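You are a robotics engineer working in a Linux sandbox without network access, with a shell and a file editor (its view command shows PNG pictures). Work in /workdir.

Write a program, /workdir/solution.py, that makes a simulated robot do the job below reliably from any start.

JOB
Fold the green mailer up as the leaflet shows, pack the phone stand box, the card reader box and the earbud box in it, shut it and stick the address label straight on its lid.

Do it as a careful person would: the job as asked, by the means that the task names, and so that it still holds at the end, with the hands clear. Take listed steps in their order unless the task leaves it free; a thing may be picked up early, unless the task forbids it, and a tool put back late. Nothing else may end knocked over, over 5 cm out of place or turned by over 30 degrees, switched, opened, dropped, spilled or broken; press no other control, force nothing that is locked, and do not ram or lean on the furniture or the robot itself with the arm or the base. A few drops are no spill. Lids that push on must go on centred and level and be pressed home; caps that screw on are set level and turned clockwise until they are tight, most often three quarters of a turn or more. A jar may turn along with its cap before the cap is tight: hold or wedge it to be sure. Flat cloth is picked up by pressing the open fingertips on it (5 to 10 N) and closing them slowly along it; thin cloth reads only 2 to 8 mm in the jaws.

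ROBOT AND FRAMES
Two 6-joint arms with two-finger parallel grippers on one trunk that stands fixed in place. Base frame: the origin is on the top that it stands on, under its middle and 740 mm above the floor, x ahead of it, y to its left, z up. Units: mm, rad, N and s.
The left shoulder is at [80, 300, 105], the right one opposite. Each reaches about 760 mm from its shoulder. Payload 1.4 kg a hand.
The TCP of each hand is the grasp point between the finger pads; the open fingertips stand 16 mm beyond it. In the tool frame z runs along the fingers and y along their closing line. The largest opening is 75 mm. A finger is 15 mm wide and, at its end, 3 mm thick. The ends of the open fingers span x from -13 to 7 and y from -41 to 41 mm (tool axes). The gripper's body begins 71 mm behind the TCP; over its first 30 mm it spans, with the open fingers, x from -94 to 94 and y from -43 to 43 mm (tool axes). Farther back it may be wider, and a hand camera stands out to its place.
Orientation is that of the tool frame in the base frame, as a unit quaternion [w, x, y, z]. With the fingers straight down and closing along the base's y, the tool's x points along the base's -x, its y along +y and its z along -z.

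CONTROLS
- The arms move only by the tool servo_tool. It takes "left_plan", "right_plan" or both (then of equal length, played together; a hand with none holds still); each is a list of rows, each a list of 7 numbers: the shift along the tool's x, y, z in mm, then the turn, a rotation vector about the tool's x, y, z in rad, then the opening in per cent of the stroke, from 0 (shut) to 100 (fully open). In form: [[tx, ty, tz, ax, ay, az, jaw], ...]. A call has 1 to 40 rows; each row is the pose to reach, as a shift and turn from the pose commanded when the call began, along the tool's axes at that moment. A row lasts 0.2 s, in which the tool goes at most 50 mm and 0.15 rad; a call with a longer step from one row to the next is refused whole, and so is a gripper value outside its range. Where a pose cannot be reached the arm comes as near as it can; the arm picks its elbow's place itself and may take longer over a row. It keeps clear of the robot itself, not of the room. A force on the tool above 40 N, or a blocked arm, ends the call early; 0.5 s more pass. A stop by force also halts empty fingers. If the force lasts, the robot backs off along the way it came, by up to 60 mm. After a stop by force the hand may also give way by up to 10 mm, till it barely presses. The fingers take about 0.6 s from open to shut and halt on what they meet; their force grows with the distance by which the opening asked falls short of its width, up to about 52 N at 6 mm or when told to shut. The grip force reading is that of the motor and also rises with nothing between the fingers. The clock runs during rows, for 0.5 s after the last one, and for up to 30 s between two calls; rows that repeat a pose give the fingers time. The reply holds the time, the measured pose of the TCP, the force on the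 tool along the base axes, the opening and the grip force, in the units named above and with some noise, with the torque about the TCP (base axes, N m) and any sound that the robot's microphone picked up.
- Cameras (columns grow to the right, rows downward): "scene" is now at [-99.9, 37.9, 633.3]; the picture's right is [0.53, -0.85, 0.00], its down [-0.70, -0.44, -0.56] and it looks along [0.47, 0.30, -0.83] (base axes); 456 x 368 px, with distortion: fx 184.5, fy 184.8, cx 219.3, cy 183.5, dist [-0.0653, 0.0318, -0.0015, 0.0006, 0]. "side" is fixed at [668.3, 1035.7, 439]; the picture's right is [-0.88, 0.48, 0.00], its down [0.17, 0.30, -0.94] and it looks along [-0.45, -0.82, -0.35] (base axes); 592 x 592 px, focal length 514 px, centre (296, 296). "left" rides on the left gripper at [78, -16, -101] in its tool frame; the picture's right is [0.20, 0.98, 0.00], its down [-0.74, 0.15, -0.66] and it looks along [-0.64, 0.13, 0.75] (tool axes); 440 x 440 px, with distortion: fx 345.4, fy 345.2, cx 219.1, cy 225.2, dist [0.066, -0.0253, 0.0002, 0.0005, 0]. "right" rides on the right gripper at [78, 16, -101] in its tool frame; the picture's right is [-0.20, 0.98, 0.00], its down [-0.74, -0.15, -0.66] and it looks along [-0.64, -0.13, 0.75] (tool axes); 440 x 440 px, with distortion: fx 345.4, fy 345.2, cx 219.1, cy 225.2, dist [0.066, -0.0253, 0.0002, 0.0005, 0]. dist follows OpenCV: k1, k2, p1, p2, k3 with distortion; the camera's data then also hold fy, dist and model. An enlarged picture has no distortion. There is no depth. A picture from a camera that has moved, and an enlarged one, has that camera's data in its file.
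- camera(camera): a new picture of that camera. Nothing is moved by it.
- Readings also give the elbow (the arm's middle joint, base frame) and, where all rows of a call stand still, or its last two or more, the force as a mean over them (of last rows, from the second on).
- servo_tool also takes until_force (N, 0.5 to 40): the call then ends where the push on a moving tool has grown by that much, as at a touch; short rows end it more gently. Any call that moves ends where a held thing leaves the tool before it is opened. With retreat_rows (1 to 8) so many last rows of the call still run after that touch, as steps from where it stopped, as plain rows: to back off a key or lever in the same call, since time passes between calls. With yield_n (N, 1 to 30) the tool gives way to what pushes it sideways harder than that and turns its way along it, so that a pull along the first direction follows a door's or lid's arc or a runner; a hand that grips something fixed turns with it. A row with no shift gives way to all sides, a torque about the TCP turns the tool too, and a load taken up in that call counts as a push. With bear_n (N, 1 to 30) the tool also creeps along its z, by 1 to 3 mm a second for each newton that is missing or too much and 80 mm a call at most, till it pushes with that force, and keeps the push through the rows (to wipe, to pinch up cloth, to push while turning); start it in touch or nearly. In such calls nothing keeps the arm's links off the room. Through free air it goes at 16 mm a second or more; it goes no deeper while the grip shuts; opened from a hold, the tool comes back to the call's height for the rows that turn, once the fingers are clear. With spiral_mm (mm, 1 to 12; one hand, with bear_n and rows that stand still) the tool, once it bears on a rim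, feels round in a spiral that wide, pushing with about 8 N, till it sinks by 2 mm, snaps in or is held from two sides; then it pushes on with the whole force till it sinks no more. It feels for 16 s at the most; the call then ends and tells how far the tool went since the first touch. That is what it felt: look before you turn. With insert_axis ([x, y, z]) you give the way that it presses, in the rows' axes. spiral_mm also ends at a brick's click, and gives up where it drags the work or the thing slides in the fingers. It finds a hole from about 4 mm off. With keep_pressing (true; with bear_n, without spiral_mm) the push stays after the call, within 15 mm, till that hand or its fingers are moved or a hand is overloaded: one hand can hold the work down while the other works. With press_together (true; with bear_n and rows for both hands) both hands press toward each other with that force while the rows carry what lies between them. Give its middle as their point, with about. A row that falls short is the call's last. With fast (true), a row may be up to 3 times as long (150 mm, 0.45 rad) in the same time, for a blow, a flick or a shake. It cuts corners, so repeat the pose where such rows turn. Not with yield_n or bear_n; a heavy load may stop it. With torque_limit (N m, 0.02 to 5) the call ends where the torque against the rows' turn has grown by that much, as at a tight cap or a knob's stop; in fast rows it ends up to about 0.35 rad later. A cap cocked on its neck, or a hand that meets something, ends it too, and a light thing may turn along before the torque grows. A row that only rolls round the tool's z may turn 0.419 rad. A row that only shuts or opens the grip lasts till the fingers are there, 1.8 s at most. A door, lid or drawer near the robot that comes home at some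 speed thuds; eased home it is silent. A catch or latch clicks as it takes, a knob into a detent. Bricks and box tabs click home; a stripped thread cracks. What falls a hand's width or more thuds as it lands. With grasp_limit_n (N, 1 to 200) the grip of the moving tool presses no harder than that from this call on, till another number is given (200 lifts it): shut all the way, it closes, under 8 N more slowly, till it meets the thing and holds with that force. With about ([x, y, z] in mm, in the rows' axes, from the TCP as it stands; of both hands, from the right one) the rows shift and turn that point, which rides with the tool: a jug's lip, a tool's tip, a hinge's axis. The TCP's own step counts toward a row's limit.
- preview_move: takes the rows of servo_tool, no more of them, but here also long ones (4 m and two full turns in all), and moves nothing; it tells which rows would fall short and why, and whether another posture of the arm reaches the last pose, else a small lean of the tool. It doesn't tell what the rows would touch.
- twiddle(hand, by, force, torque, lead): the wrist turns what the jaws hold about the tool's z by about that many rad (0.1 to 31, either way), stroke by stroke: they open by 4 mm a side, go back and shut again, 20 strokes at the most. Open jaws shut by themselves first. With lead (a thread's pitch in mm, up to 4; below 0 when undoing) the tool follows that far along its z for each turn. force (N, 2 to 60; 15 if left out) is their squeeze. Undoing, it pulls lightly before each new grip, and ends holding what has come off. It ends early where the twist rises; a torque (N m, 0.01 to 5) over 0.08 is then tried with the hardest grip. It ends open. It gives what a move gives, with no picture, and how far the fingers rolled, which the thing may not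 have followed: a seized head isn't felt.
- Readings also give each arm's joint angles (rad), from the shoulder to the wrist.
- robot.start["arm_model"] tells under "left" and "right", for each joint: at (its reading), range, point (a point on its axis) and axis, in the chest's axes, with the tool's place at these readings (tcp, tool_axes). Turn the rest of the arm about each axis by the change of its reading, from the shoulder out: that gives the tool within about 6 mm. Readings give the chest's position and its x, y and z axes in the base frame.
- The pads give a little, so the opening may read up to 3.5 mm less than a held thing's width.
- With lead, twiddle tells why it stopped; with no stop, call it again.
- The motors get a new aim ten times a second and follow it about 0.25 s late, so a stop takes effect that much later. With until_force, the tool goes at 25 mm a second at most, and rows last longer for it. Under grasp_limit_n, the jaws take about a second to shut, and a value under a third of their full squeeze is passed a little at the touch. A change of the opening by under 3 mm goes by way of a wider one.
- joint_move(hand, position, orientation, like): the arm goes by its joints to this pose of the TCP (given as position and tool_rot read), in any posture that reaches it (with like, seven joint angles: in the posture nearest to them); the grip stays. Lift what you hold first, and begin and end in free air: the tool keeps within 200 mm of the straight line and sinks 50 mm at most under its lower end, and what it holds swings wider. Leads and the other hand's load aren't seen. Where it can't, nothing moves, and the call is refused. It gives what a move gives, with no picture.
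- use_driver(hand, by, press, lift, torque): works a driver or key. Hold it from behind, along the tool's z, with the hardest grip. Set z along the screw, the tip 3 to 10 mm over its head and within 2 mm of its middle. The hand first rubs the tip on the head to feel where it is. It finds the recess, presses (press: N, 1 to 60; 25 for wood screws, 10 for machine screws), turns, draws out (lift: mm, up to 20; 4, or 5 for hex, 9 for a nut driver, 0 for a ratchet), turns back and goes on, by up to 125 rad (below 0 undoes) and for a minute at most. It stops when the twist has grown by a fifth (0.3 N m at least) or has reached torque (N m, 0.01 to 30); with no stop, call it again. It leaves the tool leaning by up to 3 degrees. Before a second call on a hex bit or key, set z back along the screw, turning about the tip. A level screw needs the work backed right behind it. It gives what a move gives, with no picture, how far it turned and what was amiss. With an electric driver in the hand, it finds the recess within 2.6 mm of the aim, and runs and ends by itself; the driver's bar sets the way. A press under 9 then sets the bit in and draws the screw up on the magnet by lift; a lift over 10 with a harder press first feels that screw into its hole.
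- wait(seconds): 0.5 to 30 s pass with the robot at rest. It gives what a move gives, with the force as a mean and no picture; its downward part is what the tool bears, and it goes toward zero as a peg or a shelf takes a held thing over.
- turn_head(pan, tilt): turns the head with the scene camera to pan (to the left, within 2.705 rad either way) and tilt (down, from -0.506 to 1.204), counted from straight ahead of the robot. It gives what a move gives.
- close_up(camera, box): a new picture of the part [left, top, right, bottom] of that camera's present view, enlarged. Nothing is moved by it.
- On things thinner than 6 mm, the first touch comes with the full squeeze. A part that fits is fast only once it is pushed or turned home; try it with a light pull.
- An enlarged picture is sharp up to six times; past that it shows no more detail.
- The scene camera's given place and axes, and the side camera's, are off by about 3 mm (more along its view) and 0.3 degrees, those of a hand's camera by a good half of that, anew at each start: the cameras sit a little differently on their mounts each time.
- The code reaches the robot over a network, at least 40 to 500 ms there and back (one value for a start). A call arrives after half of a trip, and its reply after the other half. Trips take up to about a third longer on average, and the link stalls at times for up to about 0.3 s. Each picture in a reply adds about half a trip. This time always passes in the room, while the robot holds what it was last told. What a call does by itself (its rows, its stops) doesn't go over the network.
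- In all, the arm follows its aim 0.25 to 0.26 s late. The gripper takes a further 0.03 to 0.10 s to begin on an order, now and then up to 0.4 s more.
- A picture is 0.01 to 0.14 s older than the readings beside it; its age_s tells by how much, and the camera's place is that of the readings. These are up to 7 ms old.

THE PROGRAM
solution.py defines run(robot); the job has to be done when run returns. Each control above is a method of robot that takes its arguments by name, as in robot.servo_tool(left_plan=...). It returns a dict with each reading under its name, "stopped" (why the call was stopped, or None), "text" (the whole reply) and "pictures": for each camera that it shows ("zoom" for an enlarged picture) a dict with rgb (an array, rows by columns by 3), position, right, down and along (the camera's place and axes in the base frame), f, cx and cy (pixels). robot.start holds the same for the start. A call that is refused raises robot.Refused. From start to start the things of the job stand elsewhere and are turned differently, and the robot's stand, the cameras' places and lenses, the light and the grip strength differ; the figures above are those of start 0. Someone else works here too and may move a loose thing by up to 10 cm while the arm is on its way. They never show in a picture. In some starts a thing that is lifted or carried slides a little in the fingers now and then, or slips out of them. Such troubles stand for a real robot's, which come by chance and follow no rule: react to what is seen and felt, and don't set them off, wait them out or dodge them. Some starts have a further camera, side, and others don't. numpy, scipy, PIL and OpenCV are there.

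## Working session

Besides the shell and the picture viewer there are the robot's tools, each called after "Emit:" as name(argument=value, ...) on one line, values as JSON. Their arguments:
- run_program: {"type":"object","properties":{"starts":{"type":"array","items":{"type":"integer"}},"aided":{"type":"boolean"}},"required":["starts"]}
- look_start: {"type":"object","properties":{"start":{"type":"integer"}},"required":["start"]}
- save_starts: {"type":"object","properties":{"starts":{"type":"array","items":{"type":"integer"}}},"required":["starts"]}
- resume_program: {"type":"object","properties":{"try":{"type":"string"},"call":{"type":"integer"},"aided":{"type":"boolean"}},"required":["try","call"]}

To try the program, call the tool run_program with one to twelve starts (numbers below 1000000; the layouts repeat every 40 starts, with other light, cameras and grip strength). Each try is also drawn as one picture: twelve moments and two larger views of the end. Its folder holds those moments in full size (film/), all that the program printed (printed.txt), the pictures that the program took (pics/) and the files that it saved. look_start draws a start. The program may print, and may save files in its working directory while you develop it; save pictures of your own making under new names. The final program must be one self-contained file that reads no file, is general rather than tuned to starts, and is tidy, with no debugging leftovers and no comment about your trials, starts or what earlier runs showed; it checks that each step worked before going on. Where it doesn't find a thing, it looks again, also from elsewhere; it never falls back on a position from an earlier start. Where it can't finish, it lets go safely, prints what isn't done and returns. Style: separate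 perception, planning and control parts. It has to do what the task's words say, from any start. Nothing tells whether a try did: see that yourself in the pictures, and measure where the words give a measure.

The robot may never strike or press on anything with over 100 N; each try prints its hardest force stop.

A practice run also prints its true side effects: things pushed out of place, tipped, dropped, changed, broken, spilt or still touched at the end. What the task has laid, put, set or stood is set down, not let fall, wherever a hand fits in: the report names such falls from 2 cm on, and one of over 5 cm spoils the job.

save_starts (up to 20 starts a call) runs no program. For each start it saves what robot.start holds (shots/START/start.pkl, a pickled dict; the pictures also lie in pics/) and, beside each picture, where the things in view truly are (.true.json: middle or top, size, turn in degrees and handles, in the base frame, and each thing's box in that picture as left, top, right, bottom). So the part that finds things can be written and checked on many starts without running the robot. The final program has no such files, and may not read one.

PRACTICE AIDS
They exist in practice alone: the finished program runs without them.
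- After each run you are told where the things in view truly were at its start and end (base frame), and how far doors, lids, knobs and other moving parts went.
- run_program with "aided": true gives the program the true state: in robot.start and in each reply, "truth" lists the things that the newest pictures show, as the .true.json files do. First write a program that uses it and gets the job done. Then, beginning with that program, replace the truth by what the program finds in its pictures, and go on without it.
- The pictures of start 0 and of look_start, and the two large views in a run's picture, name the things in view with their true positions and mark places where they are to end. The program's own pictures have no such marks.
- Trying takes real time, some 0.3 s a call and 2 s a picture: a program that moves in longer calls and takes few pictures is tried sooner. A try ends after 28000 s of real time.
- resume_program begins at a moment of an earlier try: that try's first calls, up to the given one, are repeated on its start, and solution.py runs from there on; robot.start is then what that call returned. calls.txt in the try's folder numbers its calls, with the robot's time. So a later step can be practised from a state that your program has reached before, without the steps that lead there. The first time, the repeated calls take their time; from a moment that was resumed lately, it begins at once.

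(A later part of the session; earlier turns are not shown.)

```bash
cd /workdir; cat dev/p3_ctl.py dev/p6_work.py dev/x.py dev/e.py dev/b.sh dev/dbg.py
```

```text
# ----------------------------------------------------------------------------
# Control, part 1: moving the arms
# ----------------------------------------------------------------------------

LAG = np.array([0.7, 3.0, 1.5, 10, 9.5, 8]) * 1e-3  # by how much friction keeps each turning joint behind its aim
STIFFNESS = np.array([250, 450, 450, 25, 25, 20.0])  # N m for each rad that a joint is held off its aim
NO_FORCE = np.zeros(3)


class Trouble(Exception):
    """A step did not work."""


def read_pose(reply, hand):
    w, x, y, z = reply[hand + "_tool_rot"]
    return pose(Rotation.from_quat([x, y, z, w]).as_matrix(), reply[hand + "_position"])


class Goal:
    """A true tool pose, a jaw opening, and the force that a spot of the tool is to exert there. None keeps what was."""

    def __init__(self, pose=None, opening=None, force=NO_FORCE, spot=(0, 0, TIP)):
        self.pose, self.opening, self.force, self.spot = pose, opening, force, spot


class Arm:
    """What is known of one arm: its readings, and the aim that it was last given."""

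    def __init__(self, hand, start):
        self.hand = hand
        self.kin = Kinematics(start["arm_model"][hand], np.array(start["chest position"]))
        self.heading = np.zeros(6)
        self.q = self.kin.rest.copy()
        self.read(start)
        self.aim_here()
        self.jaw = min(self.opening, FULL)
        self.mount = inv(self.read_pose) @ View(start["pictures"][hand]).pose

    def read(self, reply):
        q = np.array(reply[self.hand + "_joint angles"])[JOINTS]
        self.heading = np.clip(self.heading + (q - self.q) / 0.004, -1, 1)
        self.q, self.read_pose = q, read_pose(reply, self.hand)
        self.opening = reply[self.hand + "_gripper_width"]
        self.grip = reply[self.hand + "_finger_force"]
        self.force = np.array(reply[self.hand + "_force"])

    def aim_here(self):
        self.q_aim, self.sent = self.q.copy(), self.read_pose
        self.trim, self.drive, self.give = np.zeros((3, 6))

    @property
    def true_q(self):
        return self.q + self.kin.departure(self.q, self.heading)

    @property
    def pose(self):
        """Where the tool truly is."""
        return self.kin.forward(self.true_q)

    @property
    def aim(self):
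        return self.kin.true_pose(self.q_aim)

    @property
    def tip(self):
        return apply(self.pose, (0, 0, TIP))

    def levers(self, q, spot):
        """How a spot of the tool moves with each joint, mm for each rad."""
        T, places, turns = self.kin.chain(q)
        return np.cross(turns, apply(T, spot) - places)

    def yielding(self, q, force, spot):
        """How far the soft joints give when a spot of the tool exerts a force."""
        return self.levers(q, spot) @ force / 1000 / STIFFNESS

    def softness(self, spot):
        """The matrix that turns a force at a spot of the tool into the mm that it gives."""
        levers = self.levers(self.q, spot)
        return levers.T @ (levers / STIFFNESS[:, None]) / 1000


class Arms:
    """Moves both arms along paths of true tool poses."""

    def __init__(self, robot):
        self.robot = robot
        self.arm = {hand: Arm(hand, robot.start) for hand in HANDS}
        self.reply = robot.start

    def __getitem__(self, hand):
        return self.arm[hand]

    def take(self, reply):
        self.reply = reply
        if "left_position" in reply:
            for arm in self.arm.values():
                arm.read(reply)
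        return reply

    def wait(self, seconds):
        self.take(self.robot.wait(seconds=seconds))

    def move(self, paths, step=30.0, turn=0.12, hold=0, **options):
        """Runs paths {hand: [Goal, ...]} side by side in straight pieces. Returns None, or why the move ended early."""
        stops = {}
        for hand, path in paths.items():
            arm = self.arm[hand]
            stops[hand] = [(arm.aim, arm.give, arm.jaw)]
            for goal in path:
                T, _, jaw = stops[hand][-1]
                T = T if goal.pose is None else goal.pose
                give = arm.yielding(arm.kin.inverse(T), goal.force, goal.spot)
                stops[hand].append((T, give, jaw if goal.opening is None else goal.opening))
        rows = {hand: [] for hand in paths}
        for i in range(1, max(len(s) for s in stops.values())):
            ends = {hand: (s[min(i, len(s)) - 1], s[min(i, len(s) - 1)]) for hand, s in stops.items()}
            gaps = [gap(a[0], b[0]) for a, b in ends.values()]
            count = max(1, *(int(np.ceil(max(d / step, a / turn) - 1e-3)) for d, a in gaps))
            for hand, (a, b) in ends.items():
                for t in np.arange(1, count + 1) / count:
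                    q = self.arm[hand].kin.inverse(blend(a[0], b[0], t))
                    rows[hand].append((q, a[1] + (b[1] - a[1]) * t, a[2] + (b[2] - a[2]) * t))
        return self.play({hand: r + r[-1:] * hold for hand, r in rows.items()}, **options)

    def play(self, rows, **options):
        """Runs rows {hand: [(joint readings, the joints' give, opening), ...]} of equal length."""
        rows = self.within_limits(rows, 2.8 if options.get("fast") else 1)
        for first in range(0, len(next(iter(rows.values()))), 40):
            plans, last = {}, {}
            for hand, all_rows in rows.items():
                arm, plans[hand + "_plan"] = self.arm[hand], []
                for q, give, jaw in all_rows[first:first + 40]:
                    arm.drive = np.clip(arm.drive + (q - arm.q_aim) / 0.003, -1, 1)
                    arm.trim = arm.trim * np.exp(-np.abs(q - arm.q_aim).max())
                    arm.q_aim, arm.give, arm.jaw = q, give, jaw
                    T = arm.kin.forward(np.clip(q + give + arm.trim + LAG * arm.drive, arm.kin.low, arm.kin.high))
                    D = inv(arm.sent) @ T
                    plans[hand + "_plan"].append([*map(float, D[:3, 3]), *map(float, rotvec(D[:3, :3])),
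                                                  float(np.clip(100 * jaw / FULL, 0, 100))])
                    last[hand] = T
            reply = self.take(self.robot.servo_tool(**plans, **options))
            short = [line for line in reply["text"].splitlines() if "out of reach" in line or "short by" in line]
            for hand in rows:
                arm = self.arm[hand]
                arm.sent = last[hand]
                if reply["stopped"] or any(line.startswith(hand) for line in short):
                    arm.aim_here()
            if reply["stopped"] or short:
                return reply["stopped"] or short[0]
        return None

    def within_limits(self, rows, pace):
        """The same rows, with more put in wherever a step would be too long."""
        def fill(a, b):
            share = 0
            for hand in rows:
                ends = np.array([a[hand][0] + a[hand][1], b[hand][0] + b[hand][1]])
                distance, angle = gap(*self.arm[hand].kin.forward(ends))
                share = max(share, distance / 38 / pace, angle / 0.105 / pace, np.abs(ends[0] - ends[1]).max() / 0.2 / pace)
            if share <= 1:
                return [b]
            count = int(np.ceil(share))
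            parts = [{h: tuple(u + (v - u) * i / count for u, v in zip(a[h], b[h])) for h in rows} for i in range(count + 1)]
            return [row for pair in zip(parts, parts[1:]) for row in fill(*pair)]

        done = [{hand: (self.arm[hand].q_aim, self.arm[hand].give, self.arm[hand].jaw) for hand in rows}]
        for row in zip(*rows.values()):
            done += fill(done[-1], dict(zip(rows, row)))
        return {hand: [row[hand] for row in done[1:]] for hand in rows}

    def settle(self, hands, tries=3, tolerance=0.8):
        """Trims the aims in free air until the tools stand where they are wanted."""
        for _ in range(tries):
            off = [self.arm[h] for h in hands if np.linalg.norm(self.arm[h].tip - apply(self.arm[h].aim, (0, 0, TIP))) > tolerance]
            if not off:
                break
            for arm in off:
                arm.trim = np.clip(arm.trim + 0.7 * (arm.q_aim - arm.q), -0.03, 0.03)
            self.play({arm.hand: [(arm.q_aim, arm.give, arm.jaw)] * 2 for arm in off})


# ----------------------------------------------------------------------------
# Control, part 2: carrying out plans
# ----------------------------------------------------------------------------

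HOLD_FORCE = 24.0


class Hands:
    """Takes the hands through free air and along the stations of a plan."""

    def __init__(self, arms):
        self.arms = arms
        self.room = Room({hand: arms[hand].kin for hand in HANDS}, np.eye(4), {})
        self.angles = {}
        self.rng = np.random.default_rng(0)
        self.holder = None

    def balls(self, hand):
        arm = self.arms[hand]
        return coarse(arm_balls(arm.kin, arm.true_q, arm.opening))

    def check(self, why):
        if why:
            raise Trouble(why)

    def travel(self, hand, q, opening, load=None):
        """Goes through free air to true joint angles."""
        arm = self.arms[hand]
        way = route(arm.kin, arm.true_q, q, (arm.opening, opening), self.room.solids(self.angles), [self.balls(other(hand))], self.rng, load)
        if way is None:
            raise Trouble(f"no free way for the {hand} hand")
        rows = [(stop - arm.kin.departure(stop - arm.kin.errors[:6]), np.zeros(6), jaw if load is None else 0) for stop, jaw in way]
        self.check(self.arms.play({hand: rows}, **({"grasp_limit_n": 200} if load is None else {})))

    def reach(self, hand, station):
        self.travel(hand, self.arms[hand].kin.solve(self.room.place @ station.pose)[0], station.opening)

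    def make_way(self, hand, balls):
        """Takes a hand clear of some balls, if it is not."""
        arm = self.arms[hand]
        kin, solids = arm.kin, self.room.solids(self.angles)
        if clearance(arm_balls(kin, arm.true_q[None], arm.opening), {}, balls, ("table",))[0] > 20:
            return
        q = np.column_stack([*grid(np.linspace(-1.6, 0.6, 12), (-0.2, 0.1, 0.4), (0.9, 1.3), (0.6, 1.1), [np.pi / 2], [0.0])])
        free = clearance(arm_balls(kin, q, arm.opening), solids, [*balls, self.balls(other(hand))])
        self.travel(hand, q[np.argmin(np.abs(q - arm.true_q) @ [3, 1, 1, 1, 1, 1] - free)], arm.jaw)

    def goal(self, station, force=NO_FORCE):
        return Goal(self.room.place @ station.pose, station.opening, force, station.spot)

    def hold(self, hand, stations):
        """Presses the mailer down."""
        self.reach(hand, stations[-1])
        self.arms.settle([hand], tries=1, tolerance=2)
        self.press(hand, self.room.place @ stations[0].pose, HOLD_FORCE)
        self.holder = hand

    def let_go(self):
        hand, self.holder = self.holder, None
        if hand:
            self.arms.move({hand: [Goal(force=-EZ * HOLD_FORCE / 3), Goal(shift(14 * EZ) @ self.arms[hand].aim)]})

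    def step(self, hand, goals, **options):
        """Moves the working hand; the holding hand leans against its push."""
        paths = {hand: goals}
        if self.holder:
            paths[self.holder] = [Goal(force=-EZ * HOLD_FORCE - 0.5 * goal.force * [1, 1, 0]) for goal in goals]
        self.check(self.arms.move(paths, **options))

    def follow(self, hand, stations, effort=0.0):
        """Goes along stations, pushing as hard as it takes where they say so. Returns that force and what it lacks, mm."""
        arm, lag = self.arms[hand], 0.0
        for station in stations:
            if station.push is None:
                effort = 0.0
                self.step(hand, [self.goal(station)], step=12 if station.touch and station.tag != "near" else 25)
                if station.tag == "near":
                    self.arms.settle([hand])
                self.trace(hand, station, effort, 0)
                continue
            push, effort = self.room.place[:3, :3] @ station.push, max(effort, 3.0 * bool(station.grip and station.push[2] > 0.2))
            for _ in range(4 if station is stations[-1] else 2):
                goal = self.goal(station, effort * push)
                self.step(hand, [goal], step=10)
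                lag = (apply(goal.pose, station.spot) - apply(arm.pose, station.spot)) @ push
                self.trace(hand, station, effort, lag)
                if abs(lag) > 1:
                    effort = np.clip(effort + 0.9 * lag / max(push @ arm.softness(station.spot) @ push, 0.8), 0, 18)
                if abs(lag) < (1.5 if station is stations[-1] else 6):
                    break
        return effort, lag

    def trace(self, hand, station, effort, lag):
        pass

    def prepare(self, plan):
        """Brings the hands to the start of a plan, the holder pressing."""
        self.make_way(plan.hand, [self.room.sweep(other(plan.hand), plan.holder)] if plan.holder else [])
        if plan.holder:
            self.hold(other(plan.hand), plan.holder)
        else:
            self.make_way(other(plan.hand), [self.room.sweep(plan.hand, plan.stations)])
        self.reach(plan.hand, plan.stations[0])

    def press(self, hand, T, force, spot=(1, 0, TIP)):
        """Sets the tool down at about a pose and presses there. Gives the pose at the height that it was found."""
        self.step(hand, [Goal(shift(4 * EZ) @ T), Goal(shift(-5 * EZ) @ T)], step=4, hold=1)
        height = (apply(self.arms[hand].pose, spot) - apply(T, spot))[2]
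        self.trace(hand, Station(T[None], 0, {}, spot=spot, tag="feel"), force, height)
        T = shift(height * EZ) @ T
        self.step(hand, [Goal(T, force=-force * t * EZ, spot=spot) for t in (0.6, 1)])
        return T

    def transfer(self, plan, name):
        """Carries a box. Returns whether it was still in the hand when it was set down."""
        hand, arm = plan.hand, self.arms[plan.hand]
        _, take, lifted, over, near, put, off = plan.stations
        self.prepare(plan)
        self.arms.settle([hand], tolerance=2)
        self.step(hand, [self.goal(take)], step=14)
        self.step(hand, [Goal(opening=0)], hold=2, grasp_limit_n=25)
        box = self.room.things.pop(name)
        if abs(arm.opening - box.size[1]) > 5:
            self.room.things[name] = box
            self.step(hand, [Goal(opening=take.opening), self.goal(plan.stations[0])], grasp_limit_n=200)
            return False
        load = apply(inv(self.room.place @ take.pose), box.corners)
        self.step(hand, [Goal(self.room.place @ lifted.pose)])
        self.travel(hand, arm.kin.solve(self.room.place @ over.pose)[0], arm.opening, load)
        self.step(hand, [Goal(self.room.place @ near.pose)], step=20)
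        self.arms.settle([hand])
        self.step(hand, [Goal(self.room.place @ put.pose)], step=10)
        held = abs(arm.opening - box.size[1]) < 5
        self.step(hand, [self.goal(put)], hold=1, grasp_limit_n=200)
        self.step(hand, [self.goal(off)], step=15)
        self.room.things[name] = Box(self.room.place @ put.pose @ inv(self.room.place @ take.pose) @ box.pose, box.size)
        return held

    def slide(self, plan):
        """Moves the mailer by its front wall."""
        hand, arm = plan.hand, self.arms[plan.hand]
        self.prepare(plan)
        _, astride, grip, *way, off, above = plan.stations
        self.follow(hand, [astride])
        self.step(hand, [self.goal(grip), Goal(opening=0)], step=2, hold=2, grasp_limit_n=30)
        held = arm.opening < 8
        if held:
            self.step(hand, [Goal(s.place @ s.pose) for s in way], step=16, turn=0.06)
            self.arms.settle([hand], tolerance=2)
            self.room.place = way[-1].place
        self.step(hand, [Goal(opening=CARD), self.goal(off)], step=2, grasp_limit_n=200)
        self.step(hand, [self.goal(above)])
        return held

    def pinch(self, plan, name, wanted, press=27.0, squeeze=7.0):
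        """Pinches a flap up, again and again till it should rest at the angle wanted. Returns whether the edge stayed on the finger."""
        hand, arm = plan.hand, self.arms[plan.hand]
        self.prepare(plan)
        _, near, _, down, *lift = plan.stations
        self.follow(hand, [near])
        first, length = -1 if lift[-1].pose[2, 1] > 0 else 1, FLAPS[name][0]
        axis, most = self.room.place[:3, :3] @ PANELS[name].axis, np.degrees(gap(down.pose, lift[-1].pose)[1])
        T, corners = self.room.place @ down.pose, tip_corners(down.opening, first)
        inner = corners[apply(T, corners)[:, 2] < apply(T, corners)[:, 2].min() + 1].mean(0)
        middle = inner * [1, 0, 1]
        seated = self.press(hand, turn_about(apply(T, inner), -axis * CARD / down.opening) @ T, press, middle)
        pivot, rest, held = apply(seated, inner), self.angles.get(name, 0) + self.angles.get("top" + name[-1], 0), True

        def rolled(angle, width, opening=None):
            spot = inner + first * (width - down.opening) / 2 * EY
            T = turn_about(pivot, axis * np.radians(angle)) @ seated
            return Goal(shift(pivot - apply(T, spot)) @ T, opening, -press * EZ, middle + (spot - middle) * min(0.2 + angle, 1))

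        for _ in range(3):
            start = max(rest - 12, 0) if name == "back" else 1.0 * (rest > 8)
            width = length * np.cos(np.radians(rest - start)) + 3
            if rest > 8:
                self.step(hand, [rolled(start, arm.opening)])
            self.step(hand, [rolled(start + a, width, 0) for a in np.linspace(0, 1.2, 12)], grasp_limit_n=squeeze)
            self.trace(hand, down, 0, 0)
            width, top = arm.opening, most - start + rest + 2
            held = width > length * np.cos(np.radians(rest - start)) - 12
            if held:
                self.step(hand, [rolled(a, width) for a in np.linspace(start + 2, most, 7)], turn=0.1, hold=8)
                self.trace(hand, lift[-1], 0, 0)
                held, rest = arm.opening > width - 12, rest_after(top)
            if held:
                self.step(hand, [rolled(a, arm.opening) for a in np.linspace(most, most - top + rest, 4)[1:]], turn=0.1)
                width = min(arm.opening + 10, FULL)
                self.step(hand, [rolled(most - top + rest, width, width)], grasp_limit_n=200)
                self.trace(hand, lift[1], 0, 0)
            if not held or rest >= wanted:
                break
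        aim = arm.aim
        self.step(hand, [Goal(force=-press / 2 * EZ, spot=inner), Goal(shift(-10 * aim[:3, 2]) @ aim), Goal(shift(-60 * aim[:3, 2]) @ aim)], step=15)
        return held

    def fold(self, plan, seconds, name, rest):
        """Pushes a panel along a plan, holds it there for a while, and eases it back to where it rests."""
        self.prepare(plan)
        effort, lag = self.follow(plan.hand, plan.stations[1:])
        if seconds:
            self.arms.wait(seconds)
        self.trace(plan.hand, plan.stations[-1], effort, lag)
        pushes = [s for s in plan.stations if s.push is not None][::-1]
        last = next((s for s in pushes if s.angles[name] < rest - 5), pushes[-1])
        back = pushes[1:pushes.index(last) + 1]
        R = self.room.place[:3, :3]
        goals = [self.goal(s, R @ s.push * effort * 0.7 * max(0, s.angles[name] - rest) / (pushes[0].angles[name] - rest)) for s in back]
        self.step(plan.hand, goals + [Goal(shift(-8 * R @ last.push) @ self.room.place @ last.pose)], step=14)
        self.let_go()

# ---- dev experiment helper (aided)
TN={'front':'front wall','back':'back wall','lid':'lid','tuck':'tuck flap'}
for t_,s_ in (('+','right'),('-','left')):
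    for a_,b_ in (('front ear','front ear'),('back ear','back ear'),('outer','outer wall'),('top','wall top'),('inner','inner wall'),('wing','lid wing')): TN[a_+t_]=s_+' '+b_
SIZES={'phone stand box':(100,45,17),'card reader box':(70,40,17),'earbud box':(55,55,20),'label feeder':(120,118,75)}
class XA(Arms):
    def take(s,r):
        Arms.take(s,r); s.truth=r.get('truth') or []
        for t in s.truth: s.tr[t['name'].replace('green mailer ','')]=t
        s.last=[t['name'].replace('green mailer ','') for t in s.truth]
        if 'heard' in r.get('text','') or 'sound' in r.get('text','').lower(): print('  SOUND',[l for l in r['text'].splitlines() if 'heard' in l or 'sound' in l.lower()])
        return r
class X(Hands):
    def __init__(s,robot,cal,start,verbose=True):
        st=pickle.load(open('/workdir/shots/%d/start.pkl'%start,'rb')); r0=robot.start; s.robot=robot; s.verbose=verbose
        resumed='left' not in (r0.get('pictures') or {}) or 'arm_model' not in r0
        if resumed: robot.start=st
        A=XA(robot); A.tr={}; robot.start=r0
        for f in glob.glob(f'/workdir/shots/{start%40}/pics/*.true.json'):
            for t in json.load(open(f))['things']:
                if t['name'] in SIZES and 'TW' not in globals(): A.tr[t['name']]=t
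        A.take(robot.wait(seconds=0.5) if resumed else r0); s.side=View(st['pictures']['side'])
        for h in HANDS: A[h].aim_here(); A[h].jaw=min(75,A[h].opening); A[h].kin.errors=np.array(cal[h])
        Hands.__init__(s,A); s.n=0; s.room.place=None
    def obs(s,say=''):
        """truth -> room; looks with the side camera at the mailer"""
        A=s.arms
        if 'TW' in globals():
            B=TW.body('floor'); s.room.place=flat_pose(*B[:2,3],yaw_of(B))
        else:
            P=np.array([*A.tr['green mailer']['centre'][:2],20]) if 'green mailer' in A.tr else np.array([259,95,20])
            if s.room.place is not None:
                for d in ((-200,0,60),(0,200,0),(0,-200,0)): s.snap(apply(s.room.place,d),50,save=False) if say=='all' else None
            s.snap(P,150,tag=say); s.room.place=true_place(A.truth)
        s.angles={n:A.tr[t]['now'] for n,t in TN.items() if t in A.tr and abs(A.tr[t]['now'])>0.5}
        s.room.things={n:Box(flat_pose(*A.tr[n]['centre'][:2],np.radians(A.tr[n]['yaw'])),z) for n,z in SIZES.items() if n in A.tr}
        M=s.room.place; print('OBS',say,'t=%.0f'%A.reply.get('time_s',0),np.round(M[:2,3],1),'%.1f'%np.degrees(yaw_of(M)),s.ang(s.angles))
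    def look(s,P):
        if 'TW' not in globals(): s.snap(P,90,save=False)
    def ang(s,a): return ' '.join('%s=%.0f'%(k.replace('ront ear','e').replace('ack ear','e'),v) for k,v in a.items() if abs(v)>1.5)
    def snap(s,P,half=100,cam='side',tag='',save=True):
        if 'TW' in globals(): return
        c=s.side if cam=='side' else View(s.cam(cam,save=False)); uv=c.project(np.array(P,float)); k=c.f[0]*half/apply(inv(c.pose),P)[2]
        r=s.arms.take(s.robot.close_up(camera=cam,box=[int(uv[0]-k),int(uv[1]-k),int(uv[0]+k),int(uv[1]+k)]))
        if save: s.save(r['pictures']['zoom'],tag)
        return r['pictures']['zoom']
    def cam(s,cam,tag='',save=True):
        p=s.arms.take(s.robot.camera(camera=cam))['pictures'][cam]
        if save: s.save(p,tag)
        return p
    def save(s,p,tag):
        s.n+=1; cv2.imwrite('s%02d_%s.png'%(s.n,tag.replace(' ','_')),(255*(p['rgb'][:,:,::-1]/255.)**0.7).astype(np.uint8))
    def trace(s,h,st,effort,lag):
        if not s.verbose: return
        if st.tag=='feel': print('  feel %.1f'%lag); return
        A=s.arms; a=A[h]; B=inv(s.room.place); now={n:A.tr[t]['now'] for n,t in TN.items() if t in A.last and (abs(A.tr[t]['now']-s.angles.get(n,0))>2.5 or st.angles.get(n,0)!=s.angles.get(n,0))}
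        m=A.tr['green mailer']; err=apply(B@a.pose,st.spot)-apply(st.pose,st.spot)
        print(' ',st.tag or '',np.round(apply(B@a.pose,st.spot)).astype(int),'e',np.round(err).astype(int),'f%.1f'%effort,'w%.0f'%a.opening,'F%.0f'%a.force[2],'M%s y%.0f t%.0f'%(np.round(apply(B,m['centre'])[:2]).astype(int),wrap(m['yaw']-np.degrees(yaw_of(s.room.place)),90),m.get('tilt',0)),s.ang(now),TW.touching() if s.verbose==2 else '')
    def say(s,plan):
        if plan is None: raise Trouble('no plan')
        f=lambda T:'b%.0f d%.0f'%(bearing_of(T[:3,2]),np.degrees(np.arcsin(-T[2,2])))
        print('PLAN',plan.hand,'%.1f'%plan.cost,f(plan.stations[0].pose),'->',f(plan.stations[-1].pose),'hold '+str(np.round(apply(plan.holder[0].pose,(0,0,TIP))[:2]))+f(plan.holder[0].pose) if plan.holder else ''); return plan
def run(robot):
    c=X(robot,CAL23,23); c.obs()
    for n,(x,y) in (('earbud box',(270,-400)),('phone stand box',(190,-500))):
      for k in range(2):
        p=c.say(plan_transfer(c.room,c.angles,n,[flat_pose(x,y,a) for a in np.arange(6)*np.pi/6]))
        b=c.room.things[n].middle; c.prepare(p)
        if 'TW' not in globals(): c.cam(p.hand,n)
        print(n,b,c.arms.tr[n]['centre'],c.arms.tr[n]['yaw'],n in c.arms.last)
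        if np.linalg.norm(b[:2]-c.arms.tr[n]['centre'][:2])>5: c.obs(); continue
        print(c.transfer(p,n),c.arms[p.hand].opening); c.look((x,y,10)); c.obs(); break
    c.look(apply(c.room.place,(100,0,0))); print(c.pinch(c.say(plan_pinch(c.room,c.angles,'front')),'front',45)); c.obs('pf')
    print(c.slide(c.say(plan_slide(c.room,c.angles,flat_pose(300,100,np.radians(8)))))); c.obs('slide')
    print(c.pinch(c.say(plan_pinch(c.room,c.angles,'back')),'back',22)); c.obs('pb')
    c.fold(c.say(plan_fold_back(c.room,c.angles)),20,'back',90); c.obs('back')
    c.fold(c.say(plan_front(c.room,c.angles)),20,'front',90); c.obs('front')
cd /workdir; (cat dev/p0_geom.py dev/p1_see.py dev/p2_arm.py dev/p4_plan.py dev/p5_moves.py dev/p3_ctl.py dev/p6_work.py dev/dbg.py dev/x.py; echo "CAL23=$(cat dev/cal23.json)"; cat dev/e.py) > solution.py; python3 -m py_compile solution.py
import pickle, json, glob, time
np.set_printoptions(precision=2, suppress=True, linewidth=200)
def draw(view,camera,poses,k=1):
    im=(255*(view.rgb[:,:,::-1]/255.)**0.7).astype(np.uint8).copy()
    if k!=1: im=cv2.resize(im,None,fx=k,fy=k,interpolation=cv2.INTER_CUBIC)
    for n,T in poses.items():
        z=CARD if apply(inv(T),camera[:3,3])[2]>1.5 else 0
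        for a,b in PANELS[n].cuts:
            P=np.linspace([*a,z],[*b,z],max(2,int(np.linalg.norm(a-b)/2))); P=apply(T,P)
            hid=hidden_by_card(poses,camera[:3,3],P,np.array([n]*len(P)))
            for (u,v),hd in zip((view.project(P,camera)+0.5)*k-0.5,hid):
                if not hd and 0<=u<im.shape[1]-1 and 0<=v<im.shape[0]-1: im[int(round(v)),int(round(u))]=(0,0,255)
    return im
def true_place(truth):
    T={t['name'].replace('green mailer ',''):t for t in truth}; m=T['green mailer']
    ref={'front wall':(HALF_X,0),'back wall':(-HALF_X,0),'left outer wall':(0,-HALF_Y),'right outer wall':(0,HALF_Y)}
    A=[(0,0)];B=[m['centre'][:2]]
    for k,v in ref.items():
        if k in T: A.append(v);B.append(T[k]['pivot'][:2])
    y0=np.radians(m['yaw']-90); A=np.array(A,float);B=np.array(B,float)
    if len(A)>2:
        a=A-A.mean(0);b=B-B.mean(0); y=np.arctan2((a[:,0]*b[:,1]-a[:,1]*b[:,0]).sum(),(a*b).sum()); y0+=np.clip(wrap(y-y0),-.009,.009)
    R=rot(EZ*y0); t=B.mean(0)-R[:2,:2]@A.mean(0); return pose(R,[*t,0])
def montage(ims,cols,f='/workdir/m.png'):
    H=max(i.shape[0] for i in ims); W=max(i.shape[1] for i in ims)
    out=np.zeros((H*((len(ims)+cols-1)//cols),W*min(cols,len(ims)),3),np.uint8)
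    for i,im in enumerate(ims): out[i//cols*H:i//cols*H+im.shape[0],i%cols*W:i%cols*W+im.shape[1]]=im
    cv2.imwrite(f,out)
```

```bash
cd /workdir; cat dev/p4_plan.py
```

```text
# ----------------------------------------------------------------------------
# Planning, part 1: what is in the way. Things are prisms, the robot is balls.
# ----------------------------------------------------------------------------

FAN = np.array([np.cos(np.arange(16) * np.pi / 8), np.sin(np.arange(16) * np.pi / 8)], np.float32)
SOFT = {"lid": 6, "wing+": 12, "wing-": 12, "tuck": 20}  # how far these give way, without harm, once they are in the air
FAR = 25.0  # clearances are not told apart beyond this


class Solid:
    """A convex outline drawn out along the z of a pose."""

    def __init__(self, T, outline, low, high):
        self.pose, self.outline, self.low, self.high = T, np.asarray(outline, float), low, high
        self.back = inv(T).astype(np.float32)
        self.extents = (self.outline @ FAN).max(0).astype(np.float32)
        self.middle = apply(T, [*self.outline.mean(0), (low + high) / 2])
        self.raised = self.middle[2] > 40
        self.radius = np.hypot(np.linalg.norm(self.outline - self.outline.mean(0), axis=1).max(), (high - low) / 2)

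    @property
    def corners(self):
        return apply(self.pose, [(*xy, z) for xy in self.outline for z in (self.low, self.high)])

    def clearance(self, centres, radii):
        """Which balls come near, and how near."""
        rise = np.abs(centres @ self.back[2, :3] + (self.back[2, 3] - (self.low + self.high) / 2)) - (self.high - self.low) / 2
        near = np.flatnonzero(rise - radii < FAR)
        rise = rise[near]
        aside = ((centres[near] @ self.back[:2, :3].T + self.back[:2, 3]) @ FAN - self.extents).max(1)
        return near, np.where((rise > 0) & (aside > 0), np.hypot(rise, aside), np.maximum(rise, aside)) - radii[near]


def rectangle(length, width):
    return np.array([(1, 1), (-1, 1), (-1, -1), (1, -1)]) * [length / 2, width / 2]


class Box(Solid):
    """A box of a length, width and height that stands on the plane of its pose."""

    def __init__(self, T, size):
        super().__init__(T, rectangle(*size[:2]), 0, size[2])
        self.size = size


def card_solids(place, angles):
    return {name: Solid(T, PANELS[name].outline, 0, CARD) for name, T in panel_poses(place, angles).items()}


def hand_balls():
    """Rows of x, y, z in the tool frame with the jaws shut, radius, and the side of the finger that carries the ball."""
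    balls = []
    for side in (1, -1):
        corners = finger_points(0, side).reshape(len(FINGER), 4, 3)
        for z in (TIP, 8, 0, -8, -16, -24, -33, -42, -51):
            section = np.array([[np.interp(-z, -FINGER[:, 0], corners[:, i, k]) for k in range(3)] for i in range(4)])
            points = section if z > -10 else [*section, section[[0, 2]].mean(0), section[[1, 3]].mean(0)]
            balls += [(*p, 0, side) for p in points]
        balls += [(x, side * 13, -58, 14, side) for x in (-82, -57, -31, -5)]
    balls += [(x, y, -68, 14, 0) for x in (-85, -57, -31, -5) for y in (-31, 0, 31)]
    balls += [(-44, 0, z, 34, 0) for z in (-100, -130, -160)] + [(-82, 0, -88, 22, 0)]
    return np.array(balls, float)


HAND = hand_balls()
ARM_RADII = np.array([20, 7, 7, 35, 35, 32, 36, 34, 34, 34, 34, 38, 46, 38, 38, 38, 40])
TIP_RANGE = np.r_[TIP - HAND[:, 2], np.full(len(ARM_RADII), 120.0)]
# Balls are blown up the more, the farther they are from the fingertips, for the doubt in their place.
RADII = (np.r_[HAND[:, 3], ARM_RADII] + np.clip(TIP_RANGE / 25, 0, 4)).astype(np.float32)
IS_TIP = TIP_RANGE < 10
IS_FINGER = np.r_[HAND[:, 4] != 0, np.zeros(len(ARM_RADII), bool)] & (TIP_RANGE < 62)
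COARSE = np.flatnonzero((RADII > 6) | (TIP_RANGE == 0) | (TIP_RANGE == 24) | (TIP_RANGE == 49))
POLE = np.array([(0, 0, 20, 48), (0, 0, 65, 38)] + [(-155 * t, 0, 100 + 430 * t, 24) for t in np.linspace(0, 1, 16)]
                + [(-160, 0, 570, 25), (-150, 0, 630, 75)], float)


def arm_balls(kin, q, opening):
    """Centres of the balls of hand and arm, for true joint angles."""
    T, places, turns = kin.chain(q)
    local = HAND[:, :3] + np.outer(HAND[:, 4], EY) * opening / 2
    camera = np.array([84, -17 * kin.side, -108])
    local = np.vstack([local, camera, [(45, -11 * kin.side, -109), (12, -6 * kin.side, -110)]])
    hand = local @ np.swapaxes(T[..., :3, :3], -1, -2) + T[..., None, :3, 3]
    shoulder, elbow, wrist, centre = (places[..., i, :] for i in range(1, 5))
    under = -kin.side * turns[..., 4, :]
    fore = (wrist - elbow) / np.hypot(kin.FORE, kin.CRANK)
    crank = elbow + 58 * np.cross(fore, turns[..., 2, :]) + 25 * fore
    links = [centre - 55 * under, centre - 85 * under, (wrist + centre) / 2 - 35 * under, wrist]
    links += [wrist + (crank - wrist) * t for t in (0.2, 0.4, 0.6, 0.8, 1.0)] + [elbow]
    links += [elbow + (shoulder - elbow) * t for t in (0.25, 0.5, 0.75, 1.0)]
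    return np.concatenate([hand, np.stack(links, -2)], -2).astype(np.float32)


def coarse(centres):
    """Rows of centre and radius that stand for an arm, in one pose or many, as an obstacle."""
    centres = centres[..., COARSE, :]
    return np.c_[centres.reshape(-1, 3), np.broadcast_to(np.maximum(RADII[COARSE], 10), centres.shape[:-1]).ravel()]


def clearance(centres, solids, balls=(), touch=(), grip=()):
    """The least clearance of each of some arm poses from the table, solids and balls.

    The fingertips may touch what is named in `touch`, the whole fingers what is named in `grip`."""
    count = len(centres)
    flat, radii = centres.reshape(-1, 3), np.tile(RADII, count)
    least = np.minimum(flat[:, 2] - radii, FAR)
    if "table" in touch:
        least[np.tile(IS_TIP, count)] = FAR
    low, high = flat.min(0) - 60, flat.max(0) + 60
    for name, solid in solids.items():
        if np.linalg.norm(np.clip(solid.middle, low, high) - solid.middle) < solid.radius:
            near, free = solid.clearance(flat, radii)
            free += SOFT.get(name, 0) * solid.raised
            if name in touch or name in grip:
                free[(IS_FINGER if name in grip else IS_TIP)[near % len(RADII)]] = FAR
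            least[near] = np.minimum(least[near], free)
    least = least.reshape(count, -1).min(1)
    balls = np.vstack([POLE, *balls]).astype(np.float32)
    balls = balls[np.linalg.norm(np.clip(balls[:, :3], low, high) - balls[:, :3], axis=1) < balls[:, 3]]
    some = np.flatnonzero(least > -FAR)
    if len(balls) and len(some):
        mine = centres[some][:, COARSE].reshape(-1, 3)
        square = (mine ** 2).sum(1)[:, None] + (balls[:, :3] ** 2).sum(1) - 2 * mine @ balls[:, :3].T
        free = (np.sqrt(np.maximum(square, 0)) - balls[:, 3]).min(1).reshape(len(some), -1) - np.maximum(RADII[COARSE], 10)
        least[some] = np.minimum(least[some], free.min(1))
    return least


def load_clearance(T, load, solids, balls=()):
    """The least clearance of some points of the tool frame, in each of some tool poses."""
    points = (load @ np.swapaxes(T[:, :3, :3], 1, 2) + T[:, None, :3, 3]).reshape(-1, 3).astype(np.float32)
    balls = np.vstack([POLE, *balls])
    least = np.minimum(points[:, 2], (np.linalg.norm(points[:, None] - balls[:, :3], axis=2) - balls[:, 3]).min(1))
    for solid in solids.values():
        near, free = solid.clearance(points, np.zeros(len(points)))
        least[near] = np.minimum(least[near], free)
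    return np.minimum(least.reshape(len(T), -1).min(1), FAR)


def own_clearance(kin, centres):
    """How far each hand pose keeps from its own arm's base and upper arm."""
    hand = centres[:, COARSE[COARSE < len(HAND) + 5]]
    column = np.concatenate([centres[:, -3:], np.broadcast_to(np.float32([*kin.base[:2], 30]), (len(centres), 1, 3))], 1)
    distance = np.linalg.norm(hand[:, :, None] - column[:, None], axis=-1).min(2)
    return (distance - RADII[COARSE[COARSE < len(HAND) + 5]]).min(1) - 48


# ----------------------------------------------------------------------------
# Planning, part 2: choosing tool poses and ways through free air
# ----------------------------------------------------------------------------

def tool_axes(bearing, dip, roll=0.0):
    """Tool axes for fingers that point along a bearing and dip under the level, all in degrees.

    With no roll the camera is uppermost and the jaws close levelly; at 90 they close in the upright plane."""
    a, b, c = (np.radians(v)[..., None] for v in np.broadcast_arrays(*map(np.float64, (bearing, dip, roll))))
    ahead = np.cos(a) * EX + np.sin(a) * EY
    z, up = np.cos(b) * ahead - np.sin(b) * EZ, np.sin(b) * ahead + np.cos(b) * EZ
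    x = np.cos(c) * up + np.sin(c) * np.cross(z, up)
    return np.stack([x, np.cross(z, x), z], -1).reshape(-1, 3, 3)


def grid(*values):
    return [v.ravel() for v in np.meshgrid(*values, indexing="ij")]


def all_axes(dips):
    """Tool axes spread evenly over all bearings and rolls."""
    bearings = [np.linspace(0, 360, max(1, int(26 * np.cos(np.radians(dip)))), endpoint=False) for dip in dips]
    return np.vstack([tool_axes(*grid(b, dip, np.arange(0, 360, 18))) for b, dip in zip(bearings, dips)])


ANY_AXES = all_axes((90, 77, 64, 51, 38, 25, 12))
LOW_AXES = all_axes((51, 42, 34, 26, 19, 12))


def poses_at(axes_, point, spot):
    """The tool poses with these axes that put a spot of the tool at a point."""
    T = np.zeros((len(axes_), 4, 4))
    T[:, :3, :3], T[:, 3, 3] = axes_, 1
    T[:, :3, 3] = point - (axes_ @ np.asarray(spot, float)[..., None])[..., 0]
    return T


def tip_corners(opening, side):
    """Corners of one fingertip, or with side 0 of both."""
    return np.vstack([finger_points(opening, s)[0] for s in ((side,) if side else (1, -1))])


def touching(axes_, point, push, opening=0.0, side=0):
    """The tool poses in which a fingertip, pushing along a direction, just meets a face at a point."""
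    corners = tip_corners(opening, side)
    lead = ((push @ axes_) @ (corners - corners.mean(0)).T).max(1)
    return poses_at(axes_, point - lead[:, None] * push, corners.mean(0))


class Station:
    """One stop of a move: the tool poses to choose from, in the mailer's frame, and what holds there."""

    def __init__(self, poses, opening, angles, touch=(), grip=(), push=None, spot=(0, 0, TIP), bias=0.0, tag=None, keep=False):
        self.poses, self.opening, self.angles = poses, opening, angles
        self.touch, self.grip, self.push, self.spot, self.tag = touch, grip, push, np.array(spot, float), tag
        self.bias = np.broadcast_to(bias, len(poses))
        self.keep = keep  # the choice made at the station before holds here too
        self.place = None  # where the mailer lies by then, if it is moved
        self.swing = 1.2  # how far a joint may turn on the way here
        self.pose = None

    def like(self, poses, **changes):
        other = Station(poses, self.opening, self.angles, self.touch, self.grip, None, self.spot, keep=True)
        other.__dict__.update(changes)
        return other


class Room:
    """The arms' models, the mailer's place and the other things, as a plan sees them."""

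    def __init__(self, kins, place, things):
        self.kins, self.place, self.things = kins, place, things

    def solids(self, angles, place=None):
        return {**self.things, **card_solids(self.place if place is None else place, angles)}

    def place_at(self, station):
        return self.place if station.place is None else station.place

    def rate(self, hand, station, which, balls=()):
        """The cost of some of a station's poses, endless where they cannot be taken, and their joint angles."""
        kin, T = self.kins[hand], self.place_at(station) @ station.poses[which]
        q, slack = kin.solve(T)[0], kin.slack(T)
        cost = np.full(len(T), np.inf)
        ok = np.flatnonzero((slack > 0.04) & (np.abs(q[:, 4] - np.pi / 2) < 1.35) & np.isfinite(station.bias[which]))
        if len(ok):
            centres = arm_balls(kin, q[ok], station.opening)
            free = np.minimum(clearance(centres, self.solids(station.angles, station.place), balls, station.touch, station.grip), own_clearance(kin, centres))
            cost[ok] = np.where(free > 0, 3 * np.exp(-np.maximum(free, 0) / 5), np.inf) + 2 * np.exp(-slack[ok] / 0.08) + station.bias[which][ok]
        return cost, q

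    def chain(self, hand, stations, balls=(), turn=0.42):
        """Picks one pose at each station so that the tool turns little between them. Returns the cost."""
        trail, which, total, q = [], None, None, None
        for before, station in zip([None] + stations, stations):
            if before is None:
                which, origin = np.arange(len(station.poses)), None
                total, q = self.rate(hand, station, which, balls)
            elif station.keep:
                cost, q_now = self.rate(hand, station, which, balls)
                origin, total, q = np.arange(len(which)), total + np.where(np.abs(q_now - q).max(1) < station.swing, cost, np.inf), q_now
            else:
                a, b = before.poses[which, :3, :3].reshape(-1, 9), station.poses[:, :3, :3].reshape(-1, 9)
                apart = np.sqrt(np.maximum(3 - a @ b.T, 0))
                which = np.flatnonzero(apart.min(0) < turn)
                cost, q_now = self.rate(hand, station, which, balls)
                which, cost, q_now = (v[np.isfinite(cost)] for v in (which, cost, q_now))
                apart = apart[:, which]
                jump = np.abs(q[:, None, 3:] - q_now[None, :, 3:]).max(2)
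                ways = np.where((apart < turn) & (jump < 0.8), total[:, None] + 6 * apart ** 2 + 2 * jump ** 2, np.inf)
                origin, total, q = ways.argmin(0), ways.min(0) + cost, q_now
            best = np.argsort(total)[:250]
            best = best[np.isfinite(total[best])]
            if not len(best):
                self.stuck, self.trail = len(trail), trail
                return np.inf
            which, total, q = which[best], total[best], q[best]
            trail.append((which, None if origin is None else origin[best]))
        at = 0
        for station, (which, origin) in zip(stations[::-1], trail[::-1]):
            station.pose = station.poses[which[at]]
            at = None if origin is None else origin[at]
        return total[0] / len(stations)

    def sweep(self, hand, stations):
        """The balls that an arm passes through at its chosen poses."""
        kin = self.kins[hand]
        return np.vstack([coarse(arm_balls(kin, kin.solve(self.place_at(s) @ s.pose)[0], s.opening)) for s in stations])


def route(kin, start, goal, openings, solids, balls, rng, load=None):
    """True joint angles and jaw openings to pass through from start to goal in free air, or None.

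    The load is points of what the hand carries, in the tool frame."""
    swings = np.array([450, 450, 400, 300, 220, 130])

    def free(q, opening):
        centres = arm_balls(kin, q, opening)
        least = np.minimum(clearance(centres, solids, balls), own_clearance(kin, centres))
        return least if load is None else np.minimum(least, load_clearance(kin.forward(q), load, solids, balls))

    def raised(q):
        T = kin.forward(q)
        moves = ((30, 0), (0, 30), (60, 0), (0, 60), (40, 60), (110, 0), (90, 70), (200, 0))
        return [kin.solve(shift(up * EZ - back * T[:3, 2]) @ T)[0] for up, back in moves]

    def clear(j, i):
        q = np.linspace(nodes[i], nodes[j], 2 + int(np.abs(nodes[i] - nodes[j]) @ swings / 22))
        wanted = np.full(len(q), 14.0)
        for end in (0, 1):
            wanted = np.minimum(wanted, at_ends[end] - 1.5 + np.abs(q - nodes[end]) @ swings / 25)
        return all((free(q, opening) >= wanted).all() for opening in {jaw(i), jaw(j)})

    def jaw(node):
        return openings[0] if node == 0 or 2 <= node < 10 else openings[1]

    nodes = np.array([start, goal])
    at_ends, verdicts = [free(nodes[[end]], openings[end])[0] for end in (0, 1)], {}
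    for extra in (0, 25, 80, 150):
        if extra:
            more = start + (goal - start) * rng.random((extra, 1)) + rng.normal(0, 1, (extra, 6)) * [.35, .35, .35, .5, .5, .6] - [0, .3, .1, 0, 0, 0]
            more = np.vstack([raised(start), raised(goal), more]) if extra == 25 else more
            more = np.clip(more, kin.low + 0.06, kin.high - 0.06)
            more[:, 4] = np.clip(more[:, 4], 0.25, np.pi - 0.25)
            nodes = np.vstack([nodes, more[(free(more, openings[1]) > 14) | (np.arange(len(more)) < 16 * (extra == 25))]])
        length = np.linalg.norm((nodes[:, None] - nodes) * [2, 2, 2, 1, 1, 0.7], axis=2) + 0.15
        for _ in range(80):
            for (i, j), good in verdicts.items():
                if not good:
                    length[i, j] = length[j, i] = np.inf
            before = dijkstra(length, indices=0, return_predecessors=True)[1]
            if before[1] < 0:
                break
            way = [1]
            while way[-1]:
                way.append(before[way[-1]])
            for edge in zip(way, way[1:]):
                if edge not in verdicts:
                    verdicts[edge] = clear(*edge)
                if not verdicts[edge]:
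                    break
            else:
                return [(nodes[node], jaw(node)) for node in way[-2::-1]]
    return None
```

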